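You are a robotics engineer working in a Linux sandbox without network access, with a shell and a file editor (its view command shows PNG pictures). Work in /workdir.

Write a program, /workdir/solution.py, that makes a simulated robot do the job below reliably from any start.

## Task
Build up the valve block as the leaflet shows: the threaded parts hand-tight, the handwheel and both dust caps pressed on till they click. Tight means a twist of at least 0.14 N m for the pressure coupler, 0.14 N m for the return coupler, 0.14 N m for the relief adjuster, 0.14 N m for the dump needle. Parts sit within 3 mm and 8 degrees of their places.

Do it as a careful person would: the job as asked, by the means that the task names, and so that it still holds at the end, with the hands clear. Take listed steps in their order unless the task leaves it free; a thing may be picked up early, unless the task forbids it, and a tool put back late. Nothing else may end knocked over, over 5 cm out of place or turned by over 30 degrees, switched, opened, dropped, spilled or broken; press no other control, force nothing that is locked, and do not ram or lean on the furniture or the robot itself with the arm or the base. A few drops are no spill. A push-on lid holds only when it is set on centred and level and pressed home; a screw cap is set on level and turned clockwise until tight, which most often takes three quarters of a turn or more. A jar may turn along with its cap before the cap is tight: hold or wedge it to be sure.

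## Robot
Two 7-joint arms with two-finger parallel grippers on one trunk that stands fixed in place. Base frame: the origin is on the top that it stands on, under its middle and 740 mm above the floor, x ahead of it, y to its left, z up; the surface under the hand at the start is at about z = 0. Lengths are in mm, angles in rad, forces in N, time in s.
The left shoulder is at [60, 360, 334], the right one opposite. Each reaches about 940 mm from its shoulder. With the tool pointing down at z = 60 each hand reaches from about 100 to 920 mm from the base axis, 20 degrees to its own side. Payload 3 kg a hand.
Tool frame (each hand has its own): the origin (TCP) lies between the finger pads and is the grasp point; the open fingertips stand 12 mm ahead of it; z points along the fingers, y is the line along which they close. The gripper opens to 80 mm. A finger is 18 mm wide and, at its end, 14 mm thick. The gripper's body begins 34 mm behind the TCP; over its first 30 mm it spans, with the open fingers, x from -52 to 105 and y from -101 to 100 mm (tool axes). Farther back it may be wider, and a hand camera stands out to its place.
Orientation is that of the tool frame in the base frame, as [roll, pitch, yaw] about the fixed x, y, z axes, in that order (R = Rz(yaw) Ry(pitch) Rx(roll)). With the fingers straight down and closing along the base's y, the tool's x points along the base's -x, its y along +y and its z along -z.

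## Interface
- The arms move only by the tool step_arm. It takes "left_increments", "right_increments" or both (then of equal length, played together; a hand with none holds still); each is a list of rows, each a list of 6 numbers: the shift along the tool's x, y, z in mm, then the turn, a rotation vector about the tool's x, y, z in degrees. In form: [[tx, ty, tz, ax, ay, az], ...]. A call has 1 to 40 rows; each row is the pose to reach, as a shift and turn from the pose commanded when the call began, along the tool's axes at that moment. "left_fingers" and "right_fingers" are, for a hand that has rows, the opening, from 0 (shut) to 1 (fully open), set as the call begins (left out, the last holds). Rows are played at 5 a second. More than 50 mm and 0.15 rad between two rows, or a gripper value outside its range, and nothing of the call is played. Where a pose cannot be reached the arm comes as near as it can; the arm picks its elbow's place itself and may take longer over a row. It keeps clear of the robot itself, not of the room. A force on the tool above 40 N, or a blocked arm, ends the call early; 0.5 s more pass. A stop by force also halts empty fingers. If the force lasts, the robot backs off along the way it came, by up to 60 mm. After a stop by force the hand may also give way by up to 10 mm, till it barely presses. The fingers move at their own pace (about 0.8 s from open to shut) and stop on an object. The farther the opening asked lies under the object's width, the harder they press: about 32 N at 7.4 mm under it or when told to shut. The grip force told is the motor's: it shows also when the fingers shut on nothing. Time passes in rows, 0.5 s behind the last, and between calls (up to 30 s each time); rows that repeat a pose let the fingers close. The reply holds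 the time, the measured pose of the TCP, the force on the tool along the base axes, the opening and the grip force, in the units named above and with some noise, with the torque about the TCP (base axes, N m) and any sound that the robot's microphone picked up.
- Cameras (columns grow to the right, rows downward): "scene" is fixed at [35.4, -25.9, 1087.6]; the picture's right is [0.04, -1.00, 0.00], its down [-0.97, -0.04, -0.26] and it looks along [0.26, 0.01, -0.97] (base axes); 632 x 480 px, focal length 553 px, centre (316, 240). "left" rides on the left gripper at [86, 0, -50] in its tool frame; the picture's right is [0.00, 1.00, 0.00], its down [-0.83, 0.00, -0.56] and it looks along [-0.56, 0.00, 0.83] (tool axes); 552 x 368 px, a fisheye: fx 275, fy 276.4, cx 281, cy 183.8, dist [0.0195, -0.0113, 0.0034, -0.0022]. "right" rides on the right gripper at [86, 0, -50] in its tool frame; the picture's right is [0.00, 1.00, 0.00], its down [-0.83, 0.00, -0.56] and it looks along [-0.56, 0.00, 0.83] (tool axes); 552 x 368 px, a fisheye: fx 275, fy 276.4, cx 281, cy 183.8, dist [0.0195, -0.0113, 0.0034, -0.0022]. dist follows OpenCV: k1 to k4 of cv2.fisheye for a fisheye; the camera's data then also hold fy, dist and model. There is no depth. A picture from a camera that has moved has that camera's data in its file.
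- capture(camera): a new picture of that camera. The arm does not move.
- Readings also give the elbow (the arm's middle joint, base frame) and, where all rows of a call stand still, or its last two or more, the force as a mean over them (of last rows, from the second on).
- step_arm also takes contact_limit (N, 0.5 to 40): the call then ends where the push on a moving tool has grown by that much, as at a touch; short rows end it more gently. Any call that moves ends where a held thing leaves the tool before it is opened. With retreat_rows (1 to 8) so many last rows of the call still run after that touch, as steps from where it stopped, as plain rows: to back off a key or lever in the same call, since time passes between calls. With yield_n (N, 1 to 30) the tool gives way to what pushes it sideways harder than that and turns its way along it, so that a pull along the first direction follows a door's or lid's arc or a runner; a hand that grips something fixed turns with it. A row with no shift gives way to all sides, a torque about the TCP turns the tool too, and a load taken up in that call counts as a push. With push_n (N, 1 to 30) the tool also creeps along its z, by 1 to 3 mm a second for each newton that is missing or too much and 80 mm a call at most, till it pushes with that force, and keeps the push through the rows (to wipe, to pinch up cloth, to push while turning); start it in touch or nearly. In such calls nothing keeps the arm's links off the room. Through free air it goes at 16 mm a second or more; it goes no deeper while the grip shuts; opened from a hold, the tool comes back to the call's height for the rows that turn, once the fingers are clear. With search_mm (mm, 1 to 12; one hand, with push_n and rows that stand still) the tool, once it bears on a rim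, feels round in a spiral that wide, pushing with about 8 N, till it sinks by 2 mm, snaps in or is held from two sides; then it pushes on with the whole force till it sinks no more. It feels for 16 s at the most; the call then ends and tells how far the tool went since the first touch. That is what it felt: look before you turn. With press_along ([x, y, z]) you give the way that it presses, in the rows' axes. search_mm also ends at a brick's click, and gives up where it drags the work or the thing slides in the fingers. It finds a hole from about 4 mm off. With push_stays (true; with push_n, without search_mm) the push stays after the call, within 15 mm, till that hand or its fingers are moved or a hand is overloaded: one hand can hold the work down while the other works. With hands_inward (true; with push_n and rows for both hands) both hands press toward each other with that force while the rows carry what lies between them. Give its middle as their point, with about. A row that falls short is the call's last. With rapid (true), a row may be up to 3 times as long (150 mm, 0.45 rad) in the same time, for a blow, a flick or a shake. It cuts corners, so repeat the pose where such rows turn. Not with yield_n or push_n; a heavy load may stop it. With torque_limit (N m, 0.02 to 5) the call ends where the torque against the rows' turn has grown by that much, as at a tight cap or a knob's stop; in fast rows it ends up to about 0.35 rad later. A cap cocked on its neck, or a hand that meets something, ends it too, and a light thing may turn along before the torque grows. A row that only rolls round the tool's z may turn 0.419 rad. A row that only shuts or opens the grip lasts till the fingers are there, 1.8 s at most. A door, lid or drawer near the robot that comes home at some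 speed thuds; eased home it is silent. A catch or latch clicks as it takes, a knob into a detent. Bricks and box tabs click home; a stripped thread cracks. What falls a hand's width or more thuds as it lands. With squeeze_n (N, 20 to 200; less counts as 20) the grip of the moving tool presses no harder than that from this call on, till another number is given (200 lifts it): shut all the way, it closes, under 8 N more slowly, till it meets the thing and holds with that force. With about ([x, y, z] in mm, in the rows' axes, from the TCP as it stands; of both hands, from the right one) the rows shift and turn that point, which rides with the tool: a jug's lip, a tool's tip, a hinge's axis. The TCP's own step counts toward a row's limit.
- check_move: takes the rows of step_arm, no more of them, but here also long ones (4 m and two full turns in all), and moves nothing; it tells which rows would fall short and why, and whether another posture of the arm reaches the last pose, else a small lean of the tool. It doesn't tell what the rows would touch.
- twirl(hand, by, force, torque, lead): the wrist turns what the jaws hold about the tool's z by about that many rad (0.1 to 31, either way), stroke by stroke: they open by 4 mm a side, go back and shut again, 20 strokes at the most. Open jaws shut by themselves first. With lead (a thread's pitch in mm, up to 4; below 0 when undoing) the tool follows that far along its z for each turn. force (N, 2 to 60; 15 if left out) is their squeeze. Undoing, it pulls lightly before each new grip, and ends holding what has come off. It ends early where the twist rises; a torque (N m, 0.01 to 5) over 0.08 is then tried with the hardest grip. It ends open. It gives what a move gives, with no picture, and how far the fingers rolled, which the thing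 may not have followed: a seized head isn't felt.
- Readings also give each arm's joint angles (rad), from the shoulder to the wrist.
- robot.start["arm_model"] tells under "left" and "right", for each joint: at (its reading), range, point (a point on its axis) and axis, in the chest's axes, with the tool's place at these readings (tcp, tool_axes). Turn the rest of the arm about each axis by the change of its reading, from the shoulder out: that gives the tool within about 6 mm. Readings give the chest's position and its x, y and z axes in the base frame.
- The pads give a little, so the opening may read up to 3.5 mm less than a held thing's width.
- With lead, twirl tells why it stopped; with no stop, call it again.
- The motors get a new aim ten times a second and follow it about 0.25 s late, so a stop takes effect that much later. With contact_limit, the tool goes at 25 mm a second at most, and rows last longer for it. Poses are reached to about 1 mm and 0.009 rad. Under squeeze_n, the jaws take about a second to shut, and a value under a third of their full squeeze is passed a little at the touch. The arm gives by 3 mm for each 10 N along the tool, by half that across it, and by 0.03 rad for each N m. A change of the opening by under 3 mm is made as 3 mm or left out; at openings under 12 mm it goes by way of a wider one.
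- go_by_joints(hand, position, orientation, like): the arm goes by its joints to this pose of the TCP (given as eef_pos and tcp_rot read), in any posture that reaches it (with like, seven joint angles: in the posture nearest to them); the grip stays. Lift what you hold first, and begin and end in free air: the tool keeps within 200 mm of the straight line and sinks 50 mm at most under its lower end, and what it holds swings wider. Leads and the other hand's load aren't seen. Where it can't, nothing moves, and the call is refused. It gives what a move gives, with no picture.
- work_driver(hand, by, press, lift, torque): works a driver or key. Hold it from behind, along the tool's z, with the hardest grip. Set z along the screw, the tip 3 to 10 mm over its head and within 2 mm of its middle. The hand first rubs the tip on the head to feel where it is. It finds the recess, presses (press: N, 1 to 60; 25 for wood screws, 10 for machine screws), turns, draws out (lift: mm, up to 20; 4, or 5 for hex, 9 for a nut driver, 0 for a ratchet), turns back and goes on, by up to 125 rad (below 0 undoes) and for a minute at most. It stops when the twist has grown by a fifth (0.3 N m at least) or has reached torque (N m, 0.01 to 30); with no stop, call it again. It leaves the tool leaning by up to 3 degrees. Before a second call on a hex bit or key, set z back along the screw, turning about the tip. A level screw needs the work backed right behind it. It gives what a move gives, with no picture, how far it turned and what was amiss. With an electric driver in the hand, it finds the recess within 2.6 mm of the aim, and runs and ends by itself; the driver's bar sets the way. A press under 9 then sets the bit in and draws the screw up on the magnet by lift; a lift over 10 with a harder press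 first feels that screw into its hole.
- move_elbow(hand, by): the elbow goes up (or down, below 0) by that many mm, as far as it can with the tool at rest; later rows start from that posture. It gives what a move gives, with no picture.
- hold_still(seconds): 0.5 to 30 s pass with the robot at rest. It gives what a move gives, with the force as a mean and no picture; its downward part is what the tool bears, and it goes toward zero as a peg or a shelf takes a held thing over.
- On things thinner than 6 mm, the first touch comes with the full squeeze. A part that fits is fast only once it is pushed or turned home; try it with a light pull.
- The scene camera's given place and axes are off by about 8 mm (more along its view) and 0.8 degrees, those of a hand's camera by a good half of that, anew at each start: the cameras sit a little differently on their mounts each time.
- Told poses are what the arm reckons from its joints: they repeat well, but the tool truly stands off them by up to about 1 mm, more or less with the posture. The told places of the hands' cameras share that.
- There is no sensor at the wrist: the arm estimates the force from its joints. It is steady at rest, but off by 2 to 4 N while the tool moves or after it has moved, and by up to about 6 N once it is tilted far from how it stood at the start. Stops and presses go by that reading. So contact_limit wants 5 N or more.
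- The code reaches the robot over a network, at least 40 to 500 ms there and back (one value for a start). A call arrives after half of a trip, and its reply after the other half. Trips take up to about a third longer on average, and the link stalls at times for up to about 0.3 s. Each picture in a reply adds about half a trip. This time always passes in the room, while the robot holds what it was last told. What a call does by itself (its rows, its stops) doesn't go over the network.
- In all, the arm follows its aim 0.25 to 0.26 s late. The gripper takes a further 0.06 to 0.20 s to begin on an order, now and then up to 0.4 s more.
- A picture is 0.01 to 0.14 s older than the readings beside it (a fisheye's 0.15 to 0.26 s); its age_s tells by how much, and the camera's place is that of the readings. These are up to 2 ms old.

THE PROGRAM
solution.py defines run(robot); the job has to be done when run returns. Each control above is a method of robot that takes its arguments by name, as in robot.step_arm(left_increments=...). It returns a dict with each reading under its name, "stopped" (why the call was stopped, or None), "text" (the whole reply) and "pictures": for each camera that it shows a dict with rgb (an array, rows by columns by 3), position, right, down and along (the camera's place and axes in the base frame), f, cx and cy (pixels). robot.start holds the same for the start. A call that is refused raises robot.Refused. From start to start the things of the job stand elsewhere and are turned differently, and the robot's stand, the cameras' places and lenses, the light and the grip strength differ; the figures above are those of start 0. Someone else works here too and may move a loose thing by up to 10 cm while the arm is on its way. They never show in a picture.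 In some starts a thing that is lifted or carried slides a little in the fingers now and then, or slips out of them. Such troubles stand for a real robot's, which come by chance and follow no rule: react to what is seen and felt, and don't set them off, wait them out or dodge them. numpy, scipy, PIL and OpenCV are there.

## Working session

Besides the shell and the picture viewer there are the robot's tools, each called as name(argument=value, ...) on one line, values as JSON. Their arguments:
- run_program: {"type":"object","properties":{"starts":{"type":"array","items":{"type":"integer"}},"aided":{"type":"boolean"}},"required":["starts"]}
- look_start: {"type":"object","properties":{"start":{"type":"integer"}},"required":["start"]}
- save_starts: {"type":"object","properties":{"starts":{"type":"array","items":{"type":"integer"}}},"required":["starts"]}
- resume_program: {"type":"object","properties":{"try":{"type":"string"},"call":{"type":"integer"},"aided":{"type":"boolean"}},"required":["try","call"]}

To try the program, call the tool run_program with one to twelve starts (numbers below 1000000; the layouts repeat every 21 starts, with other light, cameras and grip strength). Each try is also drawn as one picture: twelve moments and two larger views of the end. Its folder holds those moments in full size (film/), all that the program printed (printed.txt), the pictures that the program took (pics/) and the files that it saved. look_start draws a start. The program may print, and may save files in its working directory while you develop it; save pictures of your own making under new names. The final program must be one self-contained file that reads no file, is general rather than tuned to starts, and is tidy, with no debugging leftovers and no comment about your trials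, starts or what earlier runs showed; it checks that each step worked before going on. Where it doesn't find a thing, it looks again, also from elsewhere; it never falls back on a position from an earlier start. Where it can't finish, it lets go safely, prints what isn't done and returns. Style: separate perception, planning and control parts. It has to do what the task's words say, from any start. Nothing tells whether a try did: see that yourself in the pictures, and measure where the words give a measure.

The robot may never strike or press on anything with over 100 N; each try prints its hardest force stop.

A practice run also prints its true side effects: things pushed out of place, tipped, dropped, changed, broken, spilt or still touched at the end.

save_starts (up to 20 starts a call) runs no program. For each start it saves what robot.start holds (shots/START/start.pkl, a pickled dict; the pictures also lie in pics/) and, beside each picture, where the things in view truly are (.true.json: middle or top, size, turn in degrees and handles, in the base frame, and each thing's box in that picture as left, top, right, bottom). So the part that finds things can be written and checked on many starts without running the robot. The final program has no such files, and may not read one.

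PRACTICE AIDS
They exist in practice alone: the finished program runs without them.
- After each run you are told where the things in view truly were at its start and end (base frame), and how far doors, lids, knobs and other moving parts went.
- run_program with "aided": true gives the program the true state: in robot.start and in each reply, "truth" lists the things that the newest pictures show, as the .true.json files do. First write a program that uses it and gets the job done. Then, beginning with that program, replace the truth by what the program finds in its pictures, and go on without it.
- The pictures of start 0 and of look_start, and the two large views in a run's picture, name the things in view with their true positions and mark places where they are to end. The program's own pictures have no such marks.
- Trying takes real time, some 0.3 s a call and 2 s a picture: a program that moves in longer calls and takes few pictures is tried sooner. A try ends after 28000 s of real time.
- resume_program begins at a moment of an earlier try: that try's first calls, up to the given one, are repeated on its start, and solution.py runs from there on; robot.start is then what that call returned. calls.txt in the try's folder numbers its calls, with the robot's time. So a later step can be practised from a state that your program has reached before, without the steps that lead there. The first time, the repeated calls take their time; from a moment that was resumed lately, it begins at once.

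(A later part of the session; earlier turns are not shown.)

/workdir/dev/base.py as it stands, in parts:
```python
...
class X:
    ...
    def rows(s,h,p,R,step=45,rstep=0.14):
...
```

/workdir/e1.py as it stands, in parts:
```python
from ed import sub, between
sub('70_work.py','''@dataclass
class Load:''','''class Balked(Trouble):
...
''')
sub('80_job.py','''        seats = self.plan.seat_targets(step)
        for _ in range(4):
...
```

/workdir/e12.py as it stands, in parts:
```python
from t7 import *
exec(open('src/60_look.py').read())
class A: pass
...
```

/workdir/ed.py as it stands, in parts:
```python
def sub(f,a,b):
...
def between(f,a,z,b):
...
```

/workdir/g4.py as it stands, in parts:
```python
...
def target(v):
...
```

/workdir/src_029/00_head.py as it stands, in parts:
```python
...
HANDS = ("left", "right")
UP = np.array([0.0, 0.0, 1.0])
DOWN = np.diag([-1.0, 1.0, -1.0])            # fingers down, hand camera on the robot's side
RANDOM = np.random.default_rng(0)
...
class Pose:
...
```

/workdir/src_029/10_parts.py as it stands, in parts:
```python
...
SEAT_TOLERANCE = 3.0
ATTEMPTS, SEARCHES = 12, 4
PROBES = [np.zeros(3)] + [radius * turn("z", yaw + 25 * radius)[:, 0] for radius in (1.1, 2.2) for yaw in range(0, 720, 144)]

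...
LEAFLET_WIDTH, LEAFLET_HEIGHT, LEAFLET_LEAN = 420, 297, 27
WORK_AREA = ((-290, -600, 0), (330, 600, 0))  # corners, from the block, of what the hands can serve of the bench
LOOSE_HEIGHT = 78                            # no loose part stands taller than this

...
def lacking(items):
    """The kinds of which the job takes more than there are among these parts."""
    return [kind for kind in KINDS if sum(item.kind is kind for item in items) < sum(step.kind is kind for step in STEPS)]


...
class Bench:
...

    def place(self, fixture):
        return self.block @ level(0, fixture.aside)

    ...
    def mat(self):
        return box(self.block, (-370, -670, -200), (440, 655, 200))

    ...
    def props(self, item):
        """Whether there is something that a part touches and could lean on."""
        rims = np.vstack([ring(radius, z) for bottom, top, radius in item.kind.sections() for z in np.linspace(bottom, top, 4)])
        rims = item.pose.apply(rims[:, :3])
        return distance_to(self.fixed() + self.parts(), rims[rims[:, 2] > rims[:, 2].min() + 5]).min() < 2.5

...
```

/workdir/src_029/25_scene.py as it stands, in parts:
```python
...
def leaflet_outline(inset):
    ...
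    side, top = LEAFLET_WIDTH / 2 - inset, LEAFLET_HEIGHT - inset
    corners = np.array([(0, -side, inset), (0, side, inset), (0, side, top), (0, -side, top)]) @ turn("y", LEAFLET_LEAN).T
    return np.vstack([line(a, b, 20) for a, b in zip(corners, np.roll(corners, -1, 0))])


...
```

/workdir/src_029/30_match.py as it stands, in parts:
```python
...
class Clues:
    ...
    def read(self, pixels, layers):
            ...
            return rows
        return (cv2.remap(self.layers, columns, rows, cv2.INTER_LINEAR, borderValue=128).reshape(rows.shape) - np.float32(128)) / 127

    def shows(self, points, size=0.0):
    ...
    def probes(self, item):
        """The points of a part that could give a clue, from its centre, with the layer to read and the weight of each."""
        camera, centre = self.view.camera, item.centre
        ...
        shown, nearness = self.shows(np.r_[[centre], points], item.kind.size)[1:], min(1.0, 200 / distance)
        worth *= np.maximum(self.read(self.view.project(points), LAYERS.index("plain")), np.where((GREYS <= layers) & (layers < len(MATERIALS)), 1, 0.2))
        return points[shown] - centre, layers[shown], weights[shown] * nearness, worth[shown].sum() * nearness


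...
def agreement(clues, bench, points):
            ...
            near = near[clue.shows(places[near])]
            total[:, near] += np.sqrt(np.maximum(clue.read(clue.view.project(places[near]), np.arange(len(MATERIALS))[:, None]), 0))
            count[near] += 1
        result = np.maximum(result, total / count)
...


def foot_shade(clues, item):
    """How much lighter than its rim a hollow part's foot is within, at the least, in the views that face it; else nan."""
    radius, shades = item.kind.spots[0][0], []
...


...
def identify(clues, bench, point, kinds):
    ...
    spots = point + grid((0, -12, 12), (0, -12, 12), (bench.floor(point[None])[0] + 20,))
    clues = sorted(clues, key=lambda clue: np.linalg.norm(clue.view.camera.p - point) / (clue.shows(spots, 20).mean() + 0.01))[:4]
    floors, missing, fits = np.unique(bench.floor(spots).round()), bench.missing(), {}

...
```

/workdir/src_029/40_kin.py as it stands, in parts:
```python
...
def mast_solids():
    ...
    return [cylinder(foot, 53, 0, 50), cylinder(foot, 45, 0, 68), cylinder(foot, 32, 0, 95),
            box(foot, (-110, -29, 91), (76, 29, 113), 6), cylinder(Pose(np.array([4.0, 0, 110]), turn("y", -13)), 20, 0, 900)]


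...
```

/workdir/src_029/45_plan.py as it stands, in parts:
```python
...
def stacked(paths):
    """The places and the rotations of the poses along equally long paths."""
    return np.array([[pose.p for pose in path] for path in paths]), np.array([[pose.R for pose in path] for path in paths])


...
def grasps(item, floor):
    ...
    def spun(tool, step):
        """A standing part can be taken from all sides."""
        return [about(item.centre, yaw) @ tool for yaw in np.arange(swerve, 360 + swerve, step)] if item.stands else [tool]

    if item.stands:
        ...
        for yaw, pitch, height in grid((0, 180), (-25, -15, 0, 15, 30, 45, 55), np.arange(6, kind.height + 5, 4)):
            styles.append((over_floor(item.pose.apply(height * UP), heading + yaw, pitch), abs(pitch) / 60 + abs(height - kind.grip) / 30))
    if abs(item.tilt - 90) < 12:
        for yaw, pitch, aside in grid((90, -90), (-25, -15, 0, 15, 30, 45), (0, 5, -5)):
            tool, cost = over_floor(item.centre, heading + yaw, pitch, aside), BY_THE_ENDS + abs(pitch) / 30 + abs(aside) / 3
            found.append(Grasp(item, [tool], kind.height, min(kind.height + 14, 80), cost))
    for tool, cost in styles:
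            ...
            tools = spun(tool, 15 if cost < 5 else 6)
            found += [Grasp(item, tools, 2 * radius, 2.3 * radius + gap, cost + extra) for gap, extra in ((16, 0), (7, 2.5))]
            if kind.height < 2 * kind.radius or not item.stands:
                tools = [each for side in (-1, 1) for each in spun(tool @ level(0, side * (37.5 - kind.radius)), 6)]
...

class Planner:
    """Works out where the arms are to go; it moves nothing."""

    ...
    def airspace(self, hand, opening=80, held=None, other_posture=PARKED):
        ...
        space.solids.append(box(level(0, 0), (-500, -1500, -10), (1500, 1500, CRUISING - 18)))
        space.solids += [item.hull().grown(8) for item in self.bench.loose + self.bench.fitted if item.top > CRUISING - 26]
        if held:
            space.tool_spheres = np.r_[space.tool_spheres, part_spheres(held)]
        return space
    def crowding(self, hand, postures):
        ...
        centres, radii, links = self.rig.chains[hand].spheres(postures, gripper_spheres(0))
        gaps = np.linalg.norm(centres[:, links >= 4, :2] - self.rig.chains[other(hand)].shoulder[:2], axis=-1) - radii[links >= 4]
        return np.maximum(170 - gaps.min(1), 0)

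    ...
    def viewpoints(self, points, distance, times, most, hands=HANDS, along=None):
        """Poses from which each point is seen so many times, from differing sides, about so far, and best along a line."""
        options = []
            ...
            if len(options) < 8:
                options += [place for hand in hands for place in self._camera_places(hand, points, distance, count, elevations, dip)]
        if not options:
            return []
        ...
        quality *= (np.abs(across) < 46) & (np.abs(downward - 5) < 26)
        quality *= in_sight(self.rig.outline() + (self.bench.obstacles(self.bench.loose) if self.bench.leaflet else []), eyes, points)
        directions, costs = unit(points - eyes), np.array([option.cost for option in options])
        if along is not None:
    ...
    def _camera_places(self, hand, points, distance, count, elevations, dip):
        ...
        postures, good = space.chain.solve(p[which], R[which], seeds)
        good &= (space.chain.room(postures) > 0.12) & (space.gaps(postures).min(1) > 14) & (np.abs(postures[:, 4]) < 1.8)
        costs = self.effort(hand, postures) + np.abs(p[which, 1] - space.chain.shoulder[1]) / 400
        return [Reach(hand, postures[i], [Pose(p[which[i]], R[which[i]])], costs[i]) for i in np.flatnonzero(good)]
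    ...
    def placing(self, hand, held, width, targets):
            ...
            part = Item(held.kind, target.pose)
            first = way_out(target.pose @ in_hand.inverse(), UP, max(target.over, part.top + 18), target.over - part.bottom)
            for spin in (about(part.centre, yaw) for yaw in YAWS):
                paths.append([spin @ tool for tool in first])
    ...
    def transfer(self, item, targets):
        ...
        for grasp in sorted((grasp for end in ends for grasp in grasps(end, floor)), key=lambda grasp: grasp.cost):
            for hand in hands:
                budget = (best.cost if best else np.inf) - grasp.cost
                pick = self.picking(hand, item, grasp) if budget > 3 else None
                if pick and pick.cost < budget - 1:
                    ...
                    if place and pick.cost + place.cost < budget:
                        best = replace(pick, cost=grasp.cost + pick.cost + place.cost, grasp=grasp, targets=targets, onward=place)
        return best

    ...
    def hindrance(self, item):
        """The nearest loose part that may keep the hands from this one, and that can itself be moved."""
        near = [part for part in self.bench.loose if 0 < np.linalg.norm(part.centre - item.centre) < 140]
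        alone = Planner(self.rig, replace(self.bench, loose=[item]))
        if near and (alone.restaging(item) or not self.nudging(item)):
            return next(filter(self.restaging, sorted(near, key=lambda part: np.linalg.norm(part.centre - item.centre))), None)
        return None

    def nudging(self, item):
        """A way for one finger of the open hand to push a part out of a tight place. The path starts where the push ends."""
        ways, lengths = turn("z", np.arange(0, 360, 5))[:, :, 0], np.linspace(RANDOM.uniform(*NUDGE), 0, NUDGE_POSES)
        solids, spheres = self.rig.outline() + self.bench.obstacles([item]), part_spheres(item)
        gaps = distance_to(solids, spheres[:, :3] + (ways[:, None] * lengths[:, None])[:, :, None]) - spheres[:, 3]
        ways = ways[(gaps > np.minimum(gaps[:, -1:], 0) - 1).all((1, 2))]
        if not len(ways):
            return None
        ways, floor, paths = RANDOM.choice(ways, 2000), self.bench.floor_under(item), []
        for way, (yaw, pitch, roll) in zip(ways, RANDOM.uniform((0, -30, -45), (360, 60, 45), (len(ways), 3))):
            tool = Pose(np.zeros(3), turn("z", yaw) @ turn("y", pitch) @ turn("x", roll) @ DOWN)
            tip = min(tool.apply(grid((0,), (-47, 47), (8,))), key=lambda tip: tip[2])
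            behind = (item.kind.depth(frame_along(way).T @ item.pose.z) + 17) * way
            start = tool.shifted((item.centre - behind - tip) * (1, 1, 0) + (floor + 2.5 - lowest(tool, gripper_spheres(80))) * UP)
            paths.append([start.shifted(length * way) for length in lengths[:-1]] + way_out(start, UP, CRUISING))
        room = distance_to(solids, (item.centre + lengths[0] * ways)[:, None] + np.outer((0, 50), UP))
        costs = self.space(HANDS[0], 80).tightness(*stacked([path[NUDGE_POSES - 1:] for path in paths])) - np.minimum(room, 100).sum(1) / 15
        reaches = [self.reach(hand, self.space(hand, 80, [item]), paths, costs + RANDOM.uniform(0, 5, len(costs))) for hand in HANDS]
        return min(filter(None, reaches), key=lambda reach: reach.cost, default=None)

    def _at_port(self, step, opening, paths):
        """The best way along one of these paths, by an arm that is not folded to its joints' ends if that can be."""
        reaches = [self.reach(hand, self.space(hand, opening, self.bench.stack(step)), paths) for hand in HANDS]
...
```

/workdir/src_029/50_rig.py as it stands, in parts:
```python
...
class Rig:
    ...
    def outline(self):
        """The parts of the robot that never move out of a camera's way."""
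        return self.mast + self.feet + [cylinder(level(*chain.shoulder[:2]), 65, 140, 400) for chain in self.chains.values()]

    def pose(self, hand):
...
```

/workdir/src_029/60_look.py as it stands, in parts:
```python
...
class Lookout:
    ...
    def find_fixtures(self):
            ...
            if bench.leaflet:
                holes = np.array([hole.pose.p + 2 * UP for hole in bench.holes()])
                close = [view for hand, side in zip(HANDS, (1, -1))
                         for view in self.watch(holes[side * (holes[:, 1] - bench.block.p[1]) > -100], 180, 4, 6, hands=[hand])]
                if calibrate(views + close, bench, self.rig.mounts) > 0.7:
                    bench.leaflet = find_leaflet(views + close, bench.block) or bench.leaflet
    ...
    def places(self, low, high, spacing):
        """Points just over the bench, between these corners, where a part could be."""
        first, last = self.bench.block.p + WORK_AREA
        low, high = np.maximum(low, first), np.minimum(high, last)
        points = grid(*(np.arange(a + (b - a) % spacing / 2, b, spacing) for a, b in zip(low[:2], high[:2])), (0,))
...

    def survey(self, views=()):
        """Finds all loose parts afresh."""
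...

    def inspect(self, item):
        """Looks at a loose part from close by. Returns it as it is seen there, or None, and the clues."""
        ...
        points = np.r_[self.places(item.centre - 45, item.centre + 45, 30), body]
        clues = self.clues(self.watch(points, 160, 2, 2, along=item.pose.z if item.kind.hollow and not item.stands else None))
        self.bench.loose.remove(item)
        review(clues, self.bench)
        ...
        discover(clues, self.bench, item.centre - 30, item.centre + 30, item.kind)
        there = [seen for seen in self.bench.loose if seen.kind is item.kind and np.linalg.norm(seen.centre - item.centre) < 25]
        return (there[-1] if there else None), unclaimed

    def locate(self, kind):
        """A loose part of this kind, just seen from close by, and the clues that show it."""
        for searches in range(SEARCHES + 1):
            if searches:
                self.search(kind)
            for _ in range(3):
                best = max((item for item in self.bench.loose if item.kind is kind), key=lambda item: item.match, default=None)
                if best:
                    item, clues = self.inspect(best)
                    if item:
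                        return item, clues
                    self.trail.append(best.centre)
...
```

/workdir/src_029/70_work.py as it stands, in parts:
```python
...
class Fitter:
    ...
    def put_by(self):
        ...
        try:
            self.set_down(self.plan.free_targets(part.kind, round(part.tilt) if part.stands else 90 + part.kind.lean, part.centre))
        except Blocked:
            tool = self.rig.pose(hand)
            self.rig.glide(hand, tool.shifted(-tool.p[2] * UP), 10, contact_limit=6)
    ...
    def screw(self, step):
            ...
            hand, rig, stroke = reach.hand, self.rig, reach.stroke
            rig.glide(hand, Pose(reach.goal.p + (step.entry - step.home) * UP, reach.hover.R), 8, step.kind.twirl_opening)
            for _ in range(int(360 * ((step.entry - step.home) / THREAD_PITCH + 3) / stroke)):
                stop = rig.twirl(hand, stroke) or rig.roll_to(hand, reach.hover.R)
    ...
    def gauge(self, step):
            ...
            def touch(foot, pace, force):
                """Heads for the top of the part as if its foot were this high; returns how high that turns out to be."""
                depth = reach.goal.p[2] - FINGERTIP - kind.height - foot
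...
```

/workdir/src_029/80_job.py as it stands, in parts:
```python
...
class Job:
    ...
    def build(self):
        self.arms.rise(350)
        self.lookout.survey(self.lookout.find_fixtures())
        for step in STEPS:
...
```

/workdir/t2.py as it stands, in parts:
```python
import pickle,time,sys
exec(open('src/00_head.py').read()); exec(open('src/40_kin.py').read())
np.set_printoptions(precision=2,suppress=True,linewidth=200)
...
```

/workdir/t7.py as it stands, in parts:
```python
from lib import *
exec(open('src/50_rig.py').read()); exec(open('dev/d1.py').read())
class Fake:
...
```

```bash
cd /workdir && cat > t1.py <<'EOF'
from ed import sub, between
P,S,M,K,L,R,O,W,J='10_parts.py','25_scene.py','30_match.py','40_kin.py','45_plan.py','50_rig.py','60_look.py','70_work.py','80_job.py'
sub(P,'''PROBES = [np.zeros(3)] + [radius * turn("z", yaw + 25 * radius)[:, 0] for radius in (1.1, 2.2) for yaw in range(0, 720, 144)]''',
'''PROBES = [np.zeros(3)] + [radius * turn("z", yaw + 25 * radius)[:, 0]        # offsets for feeling round a port
                          for radius in (1.1, 2.2) for yaw in range(0, 720, 144)]''')
sub(P,'''    return [kind for kind in KINDS if sum(item.kind is kind for item in items) < sum(step.kind is kind for step in STEPS)]''',
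'''    return [kind for kind in KINDS
            if sum(item.kind is kind for item in items) < sum(step.kind is kind for step in STEPS)]''')
sub(P,'''        rims = np.vstack([ring(radius, z) for bottom, top, radius in item.kind.sections() for z in np.linspace(bottom, top, 4)])
''','''        rims = np.vstack([ring(radius, z) for bottom, top, radius in item.kind.sections()
                          for z in np.linspace(bottom, top, 4)])
''')
sub(P,'''WORK_AREA = ((-290, -600, 0), (330, 600, 0))  # corners, from the block, of what the hands can serve of the bench
''','''MAT = ((-370, -670, 0), (440, 655, 0))       # the corners of the bench's mat, from the block,
WORK_AREA = ((-290, -600, 0), (330, 600, 0))  # and of its middle, where parts are looked for first
''')
sub(P,'''        return box(self.block, (-370, -670, -200), (440, 655, 200))''','''        return box(self.block, MAT[0] - 200 * UP, MAT[1] + 200 * UP)''')
sub(S,'''    corners = np.array([(0, -side, inset), (0, side, inset), (0, side, top), (0, -side, top)]) @ turn("y", LEAFLET_LEAN).T
''','''    corners = np.array([(0, -side, inset), (0, side, inset), (0, side, top), (0, -side, top)])
    corners = corners @ turn("y", LEAFLET_LEAN).T
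''')
sub(M,'''        return (cv2.remap(self.layers, columns, rows, cv2.INTER_LINEAR, borderValue=128).reshape(rows.shape) - np.float32(128)) / 127
''','''        values = cv2.remap(self.layers, columns, rows, cv2.INTER_LINEAR, borderValue=128)
        return (values.reshape(rows.shape) - np.float32(128)) / 127
''')
sub(M,'''"""The points of a part that could give a clue, from its centre, with the layer to read and the weight of each."""''',
'''"""The points of a part that could give a clue, from its centre; their layers, weights and total worth."""''')
sub(M,'''        worth *= np.maximum(self.read(self.view.project(points), LAYERS.index("plain")), np.where((GREYS <= layers) & (layers < len(MATERIALS)), 1, 0.2))
''','''        coloured = (GREYS <= layers) & (layers < len(MATERIALS))
        worth *= np.maximum(self.read(self.view.project(points), LAYERS.index("plain")), np.where(coloured, 1, 0.2))
''')
sub(M,'''            total[:, near] += np.sqrt(np.maximum(clue.read(clue.view.project(places[near]), np.arange(len(MATERIALS))[:, None]), 0))
''','''            odds = clue.read(clue.view.project(places[near]), np.arange(len(MATERIALS))[:, None])
            total[:, near] += np.sqrt(np.maximum(odds, 0))
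''')
sub(M,'''"""How much lighter than its rim a hollow part's foot is within, at the least, in the views that face it; else nan."""''',
'''"""How light a hollow part's foot is within, against its rim, at the least in the views that face it; else nan."""''')
sub(M,'''    clues = sorted(clues, key=lambda clue: np.linalg.norm(clue.view.camera.p - point) / (clue.shows(spots, 20).mean() + 0.01))[:4]
''','''    remoteness = [np.linalg.norm(clue.view.camera.p - point) / (clue.shows(spots, 20).mean() + 0.01) for clue in clues]
    clues = [clues[index] for index in np.argsort(remoteness)[:4]]
''')
sub(K,'''            box(foot, (-110, -29, 91), (76, 29, 113), 6), cylinder(''','''            box(foot, (-110, -29, 91), (76, 29, 113), 6),
            cylinder(''')
sub(L,'''    return np.array([[pose.p for pose in path] for path in paths]), np.array([[pose.R for pose in path] for path in paths])''',
'''    return (np.array([[pose.p for pose in path] for path in paths]),
            np.array([[pose.R for pose in path] for path in paths]))''')
sub(L,'''        return [about(item.centre, yaw) @ tool for yaw in np.arange(swerve, 360 + swerve, step)] if item.stands else [tool]
''','''        yaws = np.arange(swerve, 360 + swerve, step) if item.stands else [0]
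        return [about(item.centre, yaw) @ tool for yaw in yaws]
''')
sub(L,'''            styles.append((over_floor(item.pose.apply(height * UP), heading + yaw, pitch), abs(pitch) / 60 + abs(height - kind.grip) / 30))
''','''            tool = over_floor(item.pose.apply(height * UP), heading + yaw, pitch)
            styles.append((tool, abs(pitch) / 60 + abs(height - kind.grip) / 30))
''')
sub(L,'''            tool, cost = over_floor(item.centre, heading + yaw, pitch, aside), BY_THE_ENDS + abs(pitch) / 30 + abs(aside) / 3
''','''            tool = over_floor(item.centre, heading + yaw, pitch, aside)
            cost = BY_THE_ENDS + abs(pitch) / 30 + abs(aside) / 3
''')
sub(L,'''            found += [Grasp(item, tools, 2 * radius, 2.3 * radius + gap, cost + extra) for gap, extra in ((16, 0), (7, 2.5))]
''','''            for gap, extra in ((16, 0), (7, 2.5)):
                found.append(Grasp(item, tools, 2 * radius, 2.3 * radius + gap, cost + extra))
''')
sub(L,'''        space.solids += [item.hull().grown(8) for item in self.bench.loose + self.bench.fitted if item.top > CRUISING - 26]
''','''        space.solids += [item.hull().grown(8) for item in self.bench.loose + self.bench.fitted
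                         if item.top > CRUISING - 26]
''')
sub(L,'''        gaps = np.linalg.norm(centres[:, links >= 4, :2] - self.rig.chains[other(hand)].shoulder[:2], axis=-1) - radii[links >= 4]
''','''        wrist, column = links >= 4, self.rig.chains[other(hand)].shoulder[:2]
        gaps = np.linalg.norm(centres[:, wrist, :2] - column, axis=-1) - radii[wrist]
''')
sub(L,'''"""Poses from which each point is seen so many times, from differing sides, about so far, and best along a line."""''',
'''"""Poses that show each point so many times, from differing sides, about so far off, and best along a line."""''')
sub(L,'''                options += [place for hand in hands for place in self._camera_places(hand, points, distance, count, elevations, dip)]
''','''                for hand in hands:
                    options += self._camera_places(hand, points, distance, count, elevations, dip)
''')
sub(L,'''        quality *= in_sight(self.rig.outline() + (self.bench.obstacles(self.bench.loose) if self.bench.leaflet else []), eyes, points)
''','''        screens = self.rig.outline() + (self.bench.obstacles(self.bench.loose) if self.bench.leaflet else [])
        quality *= in_sight(screens, eyes, points)
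''')
sub(L,'''        good &= (space.chain.room(postures) > 0.12) & (space.gaps(postures).min(1) > 14) & (np.abs(postures[:, 4]) < 1.8)
''','''        good &= (space.chain.room(postures) > 0.12) & (np.abs(postures[:, 4]) < 1.8)
        good &= space.gaps(postures).min(1) > 14
''')
sub(L,'''            first = way_out(target.pose @ in_hand.inverse(), UP, max(target.over, part.top + 18), target.over - part.bottom)
''','''            goal, over = target.pose @ in_hand.inverse(), max(target.over, part.top + 18)
            first = way_out(goal, UP, over, target.over - part.bottom)
''')
sub(L,'''                        best = replace(pick, cost=grasp.cost + pick.cost + place.cost, grasp=grasp, targets=targets, onward=place)
''','''                        cost = grasp.cost + pick.cost + place.cost
                        best = replace(pick, cost=cost, grasp=grasp, targets=targets, onward=place)
''')
sub(L,'''        near = [part for part in self.bench.loose if 0 < np.linalg.norm(part.centre - item.centre) < 140]
''','''        distances = {part: np.linalg.norm(part.centre - item.centre) for part in self.bench.loose}
        near = sorted((part for part in distances if 0 < distances[part] < 140), key=distances.get)
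''')
sub(L,'''            return next(filter(self.restaging, sorted(near, key=lambda part: np.linalg.norm(part.centre - item.centre))), None)
''','''            return next(filter(self.restaging, near), None)
''')
between(L,'''    def nudging(self, item):''','''    def _at_port''','''    def nudging(self, item):
        """A way for one finger of the open hand to push a part out of a tight place, by choice so that it cannot roll.

        The path starts where the push ends.
        """
        ways, lengths = turn("z", np.arange(0, 360, 5))[:, :, 0], np.linspace(RANDOM.uniform(*NUDGE), 0, NUDGE_POSES)
        solids, spheres = self.rig.outline() + self.bench.obstacles([item]), part_spheres(item)
        gaps = distance_to(solids, spheres[:, :3] + (ways[:, None] * lengths[:, None])[:, :, None]) - spheres[:, 3]
        ways = ways[(gaps > np.minimum(gaps[:, -1:], 0) - 1).all((1, 2))]
        if not len(ways):
            return None
        ways, floor = RANDOM.choice(ways, 2000), self.bench.floor_under(item)
        paths = [[start.shifted(length * way) for length in lengths[:-1]] + way_out(start, UP, CRUISING)
                 for way, start in zip(ways, (finger_behind(item, way, floor) for way in ways))]
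        room = distance_to(solids, (item.centre + lengths[0] * ways)[:, None] + np.outer((0, 50), UP))
        rolling = np.abs(np.cross(ways, item.pose.z)[:, 2])
        costs = self.space(HANDS[0], 80).tightness(*stacked([path[NUDGE_POSES - 1:] for path in paths]))
        costs += 8 * rolling - np.minimum(room, 100).sum(1) / 15 + RANDOM.uniform(0, 5, len(ways))
        reaches = [self.reach(hand, self.space(hand, 80, [item]), paths, costs) for hand in HANDS]
        return min(filter(None, reaches), key=lambda reach: reach.cost, default=None)

''')
sub(L,'''class Planner:
''','''def finger_behind(item, way, floor):
    """A tool pose, turned at random, with the open hand's lower fingertip ready to push a part this way."""
    yaw, pitch, roll = RANDOM.uniform((0, -30, -45), (360, 60, 45))
    tool = Pose(np.zeros(3), turn("z", yaw) @ turn("y", pitch) @ turn("x", roll) @ DOWN)
    tip = min(tool.apply(grid((0,), (-47, 47), (8,))), key=lambda tip: tip[2])
    place = item.centre - (item.kind.depth(frame_along(way).T @ item.pose.z) + 17) * way - tip
    return tool.shifted((*place[:2], floor + 2.5 - lowest(tool, gripper_spheres(80))))


class Planner:
''')
sub(R,'''        return self.mast + self.feet + [cylinder(level(*chain.shoulder[:2]), 65, 140, 400) for chain in self.chains.values()]
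''','''        columns = [cylinder(level(*chain.shoulder[:2]), 65, 140, 400) for chain in self.chains.values()]
        return self.mast + self.feet + columns
''')
sub(O,'''                holes = np.array([hole.pose.p + 2 * UP for hole in bench.holes()])
                close = [view for hand, side in zip(HANDS, (1, -1))
                         for view in self.watch(holes[side * (holes[:, 1] - bench.block.p[1]) > -100], 180, 4, 6, hands=[hand])]
''','''                holes, close = np.array([hole.pose.p + 2 * UP for hole in bench.holes()]), []
                for hand, side in zip(HANDS, (1, -1)):
                    close += self.watch(holes[side * (holes[:, 1] - bench.block.p[1]) > -100], 180, 4, 6, hands=[hand])
''')
sub(O,'''        first, last = self.bench.block.p + WORK_AREA
''','''        first, last = self.bench.block.p + MAT
''')
between(O,'''    def survey(self, views=()):''','''    def inspect''','''    def survey(self, area, most, views=()):
        """Finds all loose parts in an area afresh, with up to so many new views."""
        low, high = self.bench.block.p + area
        clues = self.clues([*views, *self.watch(self.places(low, high, 40), 270, 2, most)])
        self.bench.loose.clear()
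        review(clues, self.bench)
        discover(clues, self.bench, low, high)

    def search(self, kind):
        """Looks for a missing part: round where it was last, then everywhere."""
        for spot, radius in [(spot, 120) for spot in self.trail[:-3:-1]] + [(spot, 240) for spot in self.trail[-1:]]:
            clues = self.clues(self.watch(self.places(spot - radius, spot + radius, 30), 230, 3, radius // 24))
            review(clues, self.bench)
            discover(clues, self.bench, spot - radius, spot + radius)
            if kind not in self.bench.missing():
                return
        self.survey(MAT, 28)

''')
sub(O,'''        clues = self.clues(self.watch(points, 160, 2, 2, along=item.pose.z if item.kind.hollow and not item.stands else None))
''','''        endwise = item.pose.z if item.kind.hollow and not item.stands else None
        clues = self.clues(self.watch(points, 160, 2, 2, along=endwise))
''')
sub(O,'''        there = [seen for seen in self.bench.loose if seen.kind is item.kind and np.linalg.norm(seen.centre - item.centre) < 25]
''','''        there = [seen for seen in self.bench.loose_of(item.kind) if np.linalg.norm(seen.centre - item.centre) < 25]
''')
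between(O,'''    def locate(self, kind):''','''                if best:''','''    def locate(self, kind):
        """A loose part of this kind, just seen from close by, and the clues that show it.

        One that has come to lie on the block is in the way there, and so is taken before its twin.
        """
        for searches in range(SEARCHES):
            if searches or kind in self.bench.missing():
                self.search(kind)
            for _ in range(3):
                best = max(self.bench.loose_of(kind), key=lambda item: (item.bottom > 50, item.match), default=None)
''')
sub(P,'''    def place(self, fixture):''','''    def loose_of(self, kind):
        return [item for item in self.loose if item.kind is kind]

    def place(self, fixture):''')
sub(P,"ATTEMPTS, SEARCHES = 12, 4","ATTEMPTS, SEARCHES = 12, 5")
sub(J,"self.lookout.survey(self.lookout.find_fixtures())","self.lookout.survey(WORK_AREA, 20, self.lookout.find_fixtures())")
sub(W,'''        try:
            self.set_down(self.plan.free_targets(part.kind, round(part.tilt) if part.stands else 90 + part.kind.lean, part.centre))
''','''        tilt = round(part.tilt) if part.stands else 90 + part.kind.lean
        try:
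            self.set_down(self.plan.free_targets(part.kind, tilt, part.centre))
''')
sub(W,'''            rig.glide(hand, Pose(reach.goal.p + (step.entry - step.home) * UP, reach.hover.R), 8, step.kind.twirl_opening)
            for _ in range(int(360 * ((step.entry - step.home) / THREAD_PITCH + 3) / stroke)):''','''            travel = step.entry - step.home
            rig.glide(hand, Pose(reach.goal.p + travel * UP, reach.hover.R), 8, step.kind.twirl_opening)
            for _ in range(int(360 * (travel / THREAD_PITCH + 3) / stroke)):''')
sub(W,'''"""Heads for the top of the part as if its foot were this high; returns how high that turns out to be."""''','''"""Heads for the part's top as if its foot were this high; returns how high that turns out to be."""''')
EOF
python t1.py && awk 'length>120 {print FILENAME":"FNR":"length": "$0}' src/*.py; grep -n "WORK_AREA\|MAT\b" src/*.py; grep -ln "WORK_AREA\|survey(" *.py dev/*.py
```

```text
src/10_parts.py:125:MAT = ((-370, -670, 0), (440, 655, 0))       # the corners of the bench's mat, from the block,
src/10_parts.py:126:WORK_AREA = ((-290, -600, 0), (330, 600, 0))  # and of its middle, where parts are looked for first
src/10_parts.py:229:        return box(self.block, MAT[0] - 200 * UP, MAT[1] + 200 * UP)
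src/60_look.py:58:        first, last = self.bench.block.p + MAT
src/60_look.py:80:        self.survey(MAT, 28)
src/80_job.py:21:        self.lookout.survey(WORK_AREA, 20, self.lookout.find_fixtures())
b5.py
solution.py
solution_018.py
t1.py
dev/e14.py
dev/rs.py
```

```bash
cd /workdir && cat src/*.py dev/w1.py > solution.py && sed -n 1,40p e7.py; sed -n 1,30p c8.py
```

```text
from t7 import *
from multiprocessing import Pool
def one(seed):
    g=np.random.default_rng(seed); l=int(g.integers(21)); rig,B,plan=setup(l); n=int(g.integers(13))
    for st in STEPS[:n+1]:
        it=[i for i in B.loose if i.kind is st.kind][0]; B.loose.remove(it); src=it.centre
        if st is not STEPS[n]: B.fitted.append(Item(st.kind,B.seat(st,st.home)))
    k=st.kind; obs=rig.outline()+B.bodies()+B.hardware()+B.stand(2)+B.parts()
    while True:
        p=(src+(B.block.p-src)*g.uniform(0,1.1)+g.normal(0,50,3))*(1,1,0); f=B.floor(p[None])[0]
        tilt=90+k.lean if k.height>k.radius*2 else g.choice([0,180]); it=Item(k,k.resting(p+f*UP,g.uniform(0,360),tilt))
        def free(it):
            s=part_spheres(it); return (distance_to(obs,s[:,:3])>np.minimum(s[:,3],it.centre[2]-f-2)-0.2).all() and np.ptp(B.floor(s[:,:3]))==0 and B.floor(s[:1,:3])[0]==f
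        if not free(it) or f>15: continue
        way=np.cross(it.pose.z,UP) if not it.stands else turn('z',g.uniform(0,360))[:,0]
        for s in range(150):
            nx=Item(k,it.pose.shifted(unit(way)))
            if not free(nx): break
            it=nx
        if s<149 and np.ptp(B.floor(part_spheres(nx)[:,:3]+unit(way)*3))==0 or s<149 and f==0: break
    B.loose.append(it); out=[]; t=time.process_time()
    for a in range(5):
        r=plan.fetching(it,plan.seat_targets(st)) or plan.fetching(it,plan.seat_targets(st))
        if r: out.append('ok%.0f'%r.cost); break
        if a==0 and plan.hindrance(it): out.append('(neighbour)')
        r=plan.nudging(it) or plan.nudging(it) or plan.nudging(it) or plan.nudging(it)
        if not r: out.append('STUCK'); break
        out.append('nudge%.0f'%r.cost); B.loose.remove(it); it0=it; it=Item(k,it.pose.shifted((r.goal.p-r.path[3].p)*0.93)); B.loose.append(it)
    c=(it0 if len(out)>1 and 'it0' in dir() else it)
    return seed,l,k.name,c.centre.round(),(c.centre-B.block.p).round()[:2],'leaf %.0f'%distance_to(B.stand(),c.centre[None])[0],out,round(time.process_time()-t)
if __name__=='__main__':
    R=[]
    for r in Pool(2).imap_unordered(one,eval(sys.argv[1])):
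        R.append(r)
        if len(r[6])>1 or r[6][0][:2]!='ok': print(*r,flush=True)
    print(len(R))
from b1 import *
exec(open('t7.py').read().split("if __name__")[0].replace('from lib import *',''))
d=sys.argv[1]; M=metas(d); m=[m for m in M if m['call']<=int(sys.argv[2])][-1]; B=mbench(m); rig,_,_=setup(0); plan=Planner(rig,B); st=STEPS[m['step']]
it=[i for i in B.loose if i.kind is st.kind][0]; print(it.centre,it.pose.z,'leaflet frame',B.leaflet.inverse().apply(it.centre),B.leaflet.R.T@it.pose.z,'gap',distance_to(B.stand(),it.centre[None]))
for k in range(2):
    t=time.time(); r=plan.fetching(it,plan.seat_targets(st)); print(r and (r.hand,r.goal.z,r.goal.R[:,0],r.grasp.cost,r.cost,r.grasp.opening),time.time()-t)
```

```bash
cd /workdir && OMP_NUM_THREADS=1 timeout 500 python e7.py "range(16)" 2>&1 | tail -12
```

```text
3 17 check poppet [373.  37.   6.] [ 83. 117.] leaf 84 ['(neighbour)', 'nudge2', 'ok12'] 19
1 9 pressure coupler [ 114. -273.   15.] [-126.  -43.] leaf 332 ['(neighbour)', 'STUCK'] 39
7 19 relief adjuster [ 294. -307.   16.] [   4. -127.] leaf 230 ['nudge3', 'ok8'] 22
12 12 check spring [355. 106.   7.] [ 65. 236.] leaf 118 ['nudge3', 'ok13'] 27
16
```

run_program(starts=[105,106,107,108,109,110,111,112])

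```text
start 105: the program ran to its end; ended at 1906 s after 890 calls; force stops 0; side effects: none; picture: runs/030_start105/film.png
truly, at the start (base frame, mm): check poppet middle [424.0, 314.0, 21.0], turned -2.0 degrees; check spring middle [391.0, 259.0, 16.0], turned 79.0 degrees; check poppet middle [437.0, 181.0, 21.0], turned 113.0 degrees; check spring middle [161.0, -33.0, 16.0], turned -72.0 degrees; relief poppet middle [190.0, 76.0, 21.0], turned 13.0 degrees; relief spring middle [235.0, -189.0, 26.0], turned 8.0 degrees; pressure coupler middle [331.0, -434.0, 33.0], turned -158.0 degrees; return coupler middle [362.0, -494.0, 28.0], turned 168.0 degrees; relief adjuster middle [212.0, -446.0, 19.0], turned 11.0 degrees; dump needle middle [480.0, -335.0, 28.0], turned -171.0 degrees; pressure dust cap middle [146.0, -213.0, 9.0], turned 122.0 degrees; return dust cap middle [400.0, -244.0, 12.0], turned -155.0 degrees; dump handwheel middle [269.0, 311.0, 9.0], turned -121.0 degrees; leaflet middle [577.0, -69.0, 133.0], turned -103.0 degrees; coupler board middle [290.0, -315.0, 12.0], turned -90.0 degrees; poppet board middle [290.0, 155.0, 10.0], turned -90.0 degrees
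truly, at the end (base frame, mm): pressure coupler middle [318.0, -44.0, 83.0], turned -96.0 degrees; return coupler middle [318.0, -116.0, 78.0], turned -132.0 degrees; relief adjuster middle [262.0, -44.0, 69.0], turned 172.0 degrees; dump needle middle [262.0, -116.0, 70.0], turned -149.0 degrees; pressure dust cap middle [318.0, -44.0, 119.0], turned 154.0 degrees; return dust cap middle [318.0, -116.0, 101.0], turned -140.0 degrees; dump handwheel middle [262.0, -116.0, 95.0], turned -151.0 degrees
1906 #878 The valve block is built up.
1906 #878 cpu 92 mem 578

start 106: the program ran to its end; ended at 1892 s after 877 calls; force stops 1, the hardest at 40 N; side effects: none; picture: runs/030_start106/film.png
truly, at the start (base frame, mm): check poppet middle [128.0, 115.0, 21.0], turned -166.0 degrees; check spring middle [264.0, 50.0, 26.0], turned 174.0 degrees; check poppet middle [361.0, -67.0, 31.0], turned -152.0 degrees; check spring middle [423.0, 80.0, 16.0], turned 175.0 degrees; relief poppet middle [107.0, -31.0, 21.0], turned -39.0 degrees; relief spring middle [195.0, 88.0, 8.0], turned -108.0 degrees; pressure coupler middle [158.0, 24.0, 33.0], turned 179.0 degrees; return coupler middle [400.0, -24.0, 28.0], turned 177.0 degrees; relief adjuster middle [324.0, -448.0, 19.0], turned 131.0 degrees; dump needle middle [510.0, -371.0, 28.0], turned 92.0 degrees; pressure dust cap middle [75.0, -95.0, 9.0], turned 168.0 degrees; return dust cap middle [176.0, -231.0, 12.0], turned 59.0 degrees; dump handwheel middle [445.0, 297.0, 9.0], turned 76.0 degrees; leaflet middle [580.0, -86.0, 133.0], turned -96.0 degrees; coupler board middle [290.0, -265.0, 12.0], turned -90.0 degrees
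truly, at the end (base frame, mm): pressure coupler middle [318.0, 6.0, 83.0], turned -163.0 degrees; return coupler middle [318.0, -66.0, 78.0], turned 147.0 degrees; relief adjuster middle [262.0, 6.0, 69.0], turned 179.0 degrees; dump needle middle [262.0, -66.0, 70.0], turned 148.0 degrees; pressure dust cap middle [318.0, 6.0, 119.0], turned -122.0 degrees; return dust cap middle [318.0, -66.0, 101.0], turned 119.0 degrees; dump handwheel middle [262.0, -66.0, 95.0], turned 17.0 degrees
1218 #578 relief adjuster at RELIEF: the turning was stopped: the force on the tool passed its limit at 40 N (the readings are from after the stop); the commanded pose is now the measured one
1698 #754 pressure dust cap at P: the pressure dust cap is no longer where it was
1892 #863 The valve block is built up.
1892 #863 cpu 96 mem 358

start 107: the program ran to its end; ended at 2085 s after 992 calls; force stops 1, the hardest at 40 N; side effects: none; picture: runs/030_start107/film.png
truly, at the start (base frame, mm): check poppet middle [161.0, 189.0, 21.0], turned 149.0 degrees; check spring middle [382.0, 402.0, 16.0], turned 43.0 degrees; check poppet middle [174.0, 70.0, 21.0], turned -49.0 degrees; check spring middle [278.0, 505.0, 16.0], turned -15.0 degrees; relief poppet middle [326.0, 480.0, 21.0], turned -1.0 degrees; relief spring middle [381.0, 312.0, 16.0], turned -68.0 degrees; pressure coupler middle [328.0, -244.0, 33.0], turned -69.0 degrees; return coupler middle [228.0, -323.0, 28.0], turned -61.0 degrees; relief adjuster middle [394.0, 217.0, 19.0], turned 38.0 degrees; dump needle middle [108.0, -59.0, 28.0], turned -46.0 degrees; pressure dust cap middle [506.0, -195.0, 9.0], turned 37.0 degrees; return dust cap middle [140.0, -165.0, 12.0],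 turned -93.0 degrees; dump handwheel middle [438.0, 460.0, 9.0], turned 48.0 degrees; leaflet middle [546.0, 96.0, 133.0], turned -88.0 degrees; poppet board middle [290.0, 355.0, 10.0], turned -90.0 degrees
truly, at the end (base frame, mm): pressure coupler middle [318.0, 156.0, 83.0], turned -8.0 degrees; return coupler middle [318.0, 84.0, 78.0], turned -76.0 degrees; relief adjuster middle [262.0, 156.0, 69.0], turned 54.0 degrees; dump needle middle [262.0, 84.0, 70.0], turned -15.0 degrees; pressure dust cap middle [318.0, 156.0, 119.0], turned 81.0 degrees; return dust cap middle [318.0, 84.0, 101.0], turned -48.0 degrees; dump handwheel middle [262.0, 84.0, 95.0], turned 3.0 degrees
624 #372 relief spring at RELIEF: the part slipped out of the fingers
676 #409 relief spring at RELIEF: the part slipped out of the fingers
836 #499 pressure coupler at P: the part slipped out of the fingers
2084 #992 The valve block is built up.
2084 #992 cpu 138 mem 326

start 108: the program ran to its end; ended at 1795 s after 822 calls; force stops 0; side effects: none; picture: runs/030_start108/film.png
truly, at the start (base frame, mm): check poppet middle [284.0, 235.0, 21.0], turned 29.0 degrees; check spring middle [294.0, 183.0, 16.0], turned 27.0 degrees; check poppet middle [335.0, 217.0, 21.0], turned 87.0 degrees; check spring middle [131.0, 2.0, 16.0], turned -128.0 degrees; relief poppet middle [234.0, 233.0, 21.0], turned 120.0 degrees; relief spring middle [184.0, 37.0, 16.0], turned 58.0 degrees; pressure coupler middle [150.0, -224.0, 33.0], turned -22.0 degrees; return coupler middle [192.0, -439.0, 28.0], turned 120.0 degrees; relief adjuster middle [158.0, -101.0, 19.0], turned -24.0 degrees; dump needle middle [189.0, -540.0, 28.0], turned -138.0 degrees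; pressure dust cap middle [245.0, -594.0, 9.0], turned 62.0 degrees; return dust cap middle [418.0, -401.0, 12.0], turned 145.0 degrees; dump handwheel middle [418.0, 40.0, 9.0], turned -44.0 degrees; leaflet middle [584.0, -285.0, 133.0], turned -91.0 degrees; coupler board middle [290.0, -415.0, 12.0], turned -90.0 degrees; poppet board middle [290.0, 55.0, 10.0], turned -90.0 degrees
truly, at the end (base frame, mm): pressure coupler middle [318.0, -144.0, 83.0], turned 8.0 degrees; return coupler middle [318.0, -216.0, 78.0], turned 134.0 degrees; relief adjuster middle [262.0, -144.0, 69.0], turned -23.0 degrees; dump needle middle [262.0, -216.0, 70.0], turned -61.0 degrees; pressure dust cap middle [318.0, -144.0, 117.0], turned 152.0 degrees; return dust cap middle [318.0, -216.0, 101.0], turned 147.0 degrees; dump handwheel middle [262.0, -216.0, 95.0], turned -134.0 degrees
1795 #820 The valve block is built up.
1795 #820 cpu 92 mem 567

start 109: the program ran to its end; ended at 1639 s after 835 calls; force stops 0; side effects: none; picture: runs/030_start109/film.png
truly, at the start (base frame, mm): check poppet middle [383.0, 320.0, 21.0], turned -33.0 degrees; check spring middle [456.0, 175.0, 16.0], turned -87.0 degrees; relief poppet middle [93.0, -201.0, 21.0], turned 135.0 degrees; relief spring middle [268.0, 343.0, 16.0], turned -54.0 degrees; pressure coupler middle [415.0, 3.0, 33.0], turned -125.0 degrees; return coupler middle [309.0, -193.0, 38.0], turned -174.0 degrees; relief adjuster middle [250.0, -184.0, 29.0], turned 99.0 degrees; dump needle middle [343.0, -478.0, 28.0], turned 75.0 degrees; pressure dust cap middle [412.0, -60.0, 9.0], turned 68.0 degrees; return dust cap middle [240.0, -440.0, 12.0], turned -65.0 degrees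; dump handwheel middle [94.0, 61.0, 9.0], turned 66.0 degrees; leaflet middle [584.0, -138.0, 133.0], turned -84.0 degrees; coupler board middle [290.0, -315.0, 12.0], turned -90.0 degrees; poppet board middle [290.0, 155.0, 10.0], turned -90.0 degrees
truly, at the end (base frame, mm): pressure coupler middle [318.0, -44.0, 83.0], turned -137.0 degrees; return coupler middle [318.0, -116.0, 78.0], turned -159.0 degrees; relief adjuster middle [262.0, -44.0, 69.0], turned 72.0 degrees; pressure dust cap middle [318.0, -44.0, 119.0], turned 50.0 degrees; return dust cap middle [318.0, -116.0, 100.0], turned -47.0 degrees; dump handwheel middle [262.0, -116.0, 95.0], turned 92.0 degrees
1639 #826 The valve block is built up.
1639 #826 cpu 91 mem 573

start 110: the program ran to its end; ended at 2284 s after 895 calls; force stops 0; side effects: none; picture: runs/030_start110/film.png
truly, at the start (base frame, mm): check poppet middle [416.0, 322.0, 21.0], turned -71.0 degrees; check spring middle [226.0, 599.0, 16.0], turned -149.0 degrees; check poppet middle [398.0, 250.0, 21.0], turned 13.0 degrees; check spring middle [425.0, 477.0, 16.0], turned 29.0 degrees; relief poppet middle [310.0, 642.0, 21.0], turned 139.0 degrees; relief spring middle [198.0, 366.0, 16.0], turned 137.0 degrees; pressure coupler middle [254.0, 121.0, 43.0], turned -164.0 degrees; return coupler middle [325.0, -217.0, 28.0], turned 42.0 degrees; relief adjuster middle [391.0, -191.0, 19.0], turned -66.0 degrees; dump needle middle [126.0, -173.0, 28.0], turned 139.0 degrees; pressure dust cap middle [109.0, 173.0, 9.0], turned 4.0 degrees; return dust cap middle [437.0, 16.0, 12.0], turned 136.0 degrees; dump handwheel middle [231.0, 663.0, 9.0], turned 148.0 degrees; leaflet middle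 [593.0, 297.0, 133.0], turned -88.0 degrees; poppet board middle [290.0, 455.0, 10.0], turned -90.0 degrees; coupler board middle [290.0, -15.0, 12.0], turned -90.0 degrees
truly, at the end (base frame, mm): pressure coupler middle [318.0, 256.0, 83.0], turned -161.0 degrees; return coupler middle [318.0, 184.0, 78.0], turned 118.0 degrees; relief adjuster middle [262.0, 256.0, 69.0], turned -96.0 degrees; pressure dust cap middle [318.0, 256.0, 119.0], turned -26.0 degrees; return dust cap middle [318.0, 184.0, 100.0], turned 150.0 degrees; dump handwheel middle [262.0, 184.0, 95.0], turned 42.0 degrees
2056 #782 dump handwheel at DUMP: it stood 6 mm too high
2284 #895 The valve block is built up.
2284 #895 cpu 103 mem 566

start 111: the program ran to its end; ended at 1979 s after 973 calls; force stops 0; side effects: none; picture: runs/030_start111/film.png
truly, at the start (base frame, mm): check poppet middle [172.0, 127.0, 21.0], turned -45.0 degrees; check spring middle [187.0, 425.0, 16.0], turned -170.0 degrees; check poppet middle [355.0, 130.0, 31.0], turned -170.0 degrees; check spring middle [112.0, -69.0, 16.0], turned -160.0 degrees; relief poppet middle [401.0, 205.0, 21.0], turned -138.0 degrees; relief spring middle [285.0, 373.0, 16.0], turned 148.0 degrees; pressure coupler middle [393.0, -103.0, 33.0], turned 159.0 degrees; return coupler middle [412.0, 39.0, 28.0], turned 31.0 degrees; relief adjuster middle [409.0, -355.0, 19.0], turned 176.0 degrees; dump needle middle [111.0, -199.0, 28.0], turned 48.0 degrees; pressure dust cap middle [435.0, -338.0, 9.0], turned -138.0 degrees; return dust cap middle [159.0, -421.0, 12.0], turned -110.0 degrees; dump handwheel middle [84.0, 178.0, 9.0], turned -66.0 degrees; leaflet middle [562.0, 56.0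, 133.0], turned -94.0 degrees; poppet board middle [290.0, 255.0, 10.0], turned -90.0 degrees; coupler board middle [290.0, -215.0, 12.0], turned -90.0 degrees
truly, at the end (base frame, mm): pressure coupler middle [318.0, 56.0, 83.0], turned -168.0 degrees; return coupler middle [318.0, -16.0, 78.0], turned 32.0 degrees; relief adjuster middle [262.0, 56.0, 69.0], turned -126.0 degrees; pressure dust cap middle [318.0, 56.0, 119.0], turned -78.0 degrees; return dust cap middle [318.0, -16.0, 100.0], turned 20.0 degrees; dump handwheel middle [262.0, -16.0, 95.0], turned -127.0 degrees
1753 #849 return dust cap at T: the part slipped out of the fingers
1979 #961 The valve block is built up.
1979 #961 cpu 245 mem 568

start 112: the program ran to its end; ended at 1663 s after 845 calls; force stops 0; side effects: none; picture: runs/030_start112/film.png
truly, at the start (base frame, mm): check poppet middle [418.0, 185.0, 21.0], turned -44.0 degrees; check spring middle [400.0, 114.0, 16.0], turned -17.0 degrees; check poppet middle [409.0, 9.0, 21.0], turned 8.0 degrees; check spring middle [409.0, -37.0, 16.0], turned -80.0 degrees; pressure coupler middle [148.0, -210.0, 33.0], turned -55.0 degrees; return coupler middle [173.0, -104.0, 28.0], turned 129.0 degrees; relief adjuster middle [169.0, -287.0, 19.0], turned 49.0 degrees; dump needle middle [273.0, -388.0, 28.0], turned -109.0 degrees; pressure dust cap middle [418.0, -341.0, 9.0], turned 82.0 degrees; return dust cap middle [326.0, -364.0, 12.0], turned 60.0 degrees; dump handwheel middle [40.0, 187.0, 9.0], turned 5.0 degrees; leaflet middle [563.0, 77.0, 133.0], turned -96.0 degrees; poppet board middle [290.0, 255.0, 10.0], turned -90.0 degrees
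truly, at the end (base frame, mm): pressure coupler middle [318.0, 56.0, 83.0], turned -10.0 degrees; return coupler middle [318.0, -16.0, 78.0], turned 160.0 degrees; relief adjuster middle [262.0, 56.0, 69.0], turned 152.0 degrees; dump needle middle [262.0, -16.0, 70.0], turned -93.0 degrees; pressure dust cap middle [318.0, 56.0, 119.0], turned 142.0 degrees; return dust cap middle [318.0, -16.0, 100.0], turned 169.0 degrees; dump handwheel middle [262.0, -16.0, 95.0], turned -56.0 degrees
952 #536 relief adjuster at RELIEF: the hand did not get all the way down to the relief adjuster
1663 #843 The valve block is built up.
1663 #843 cpu 75 mem 566
```

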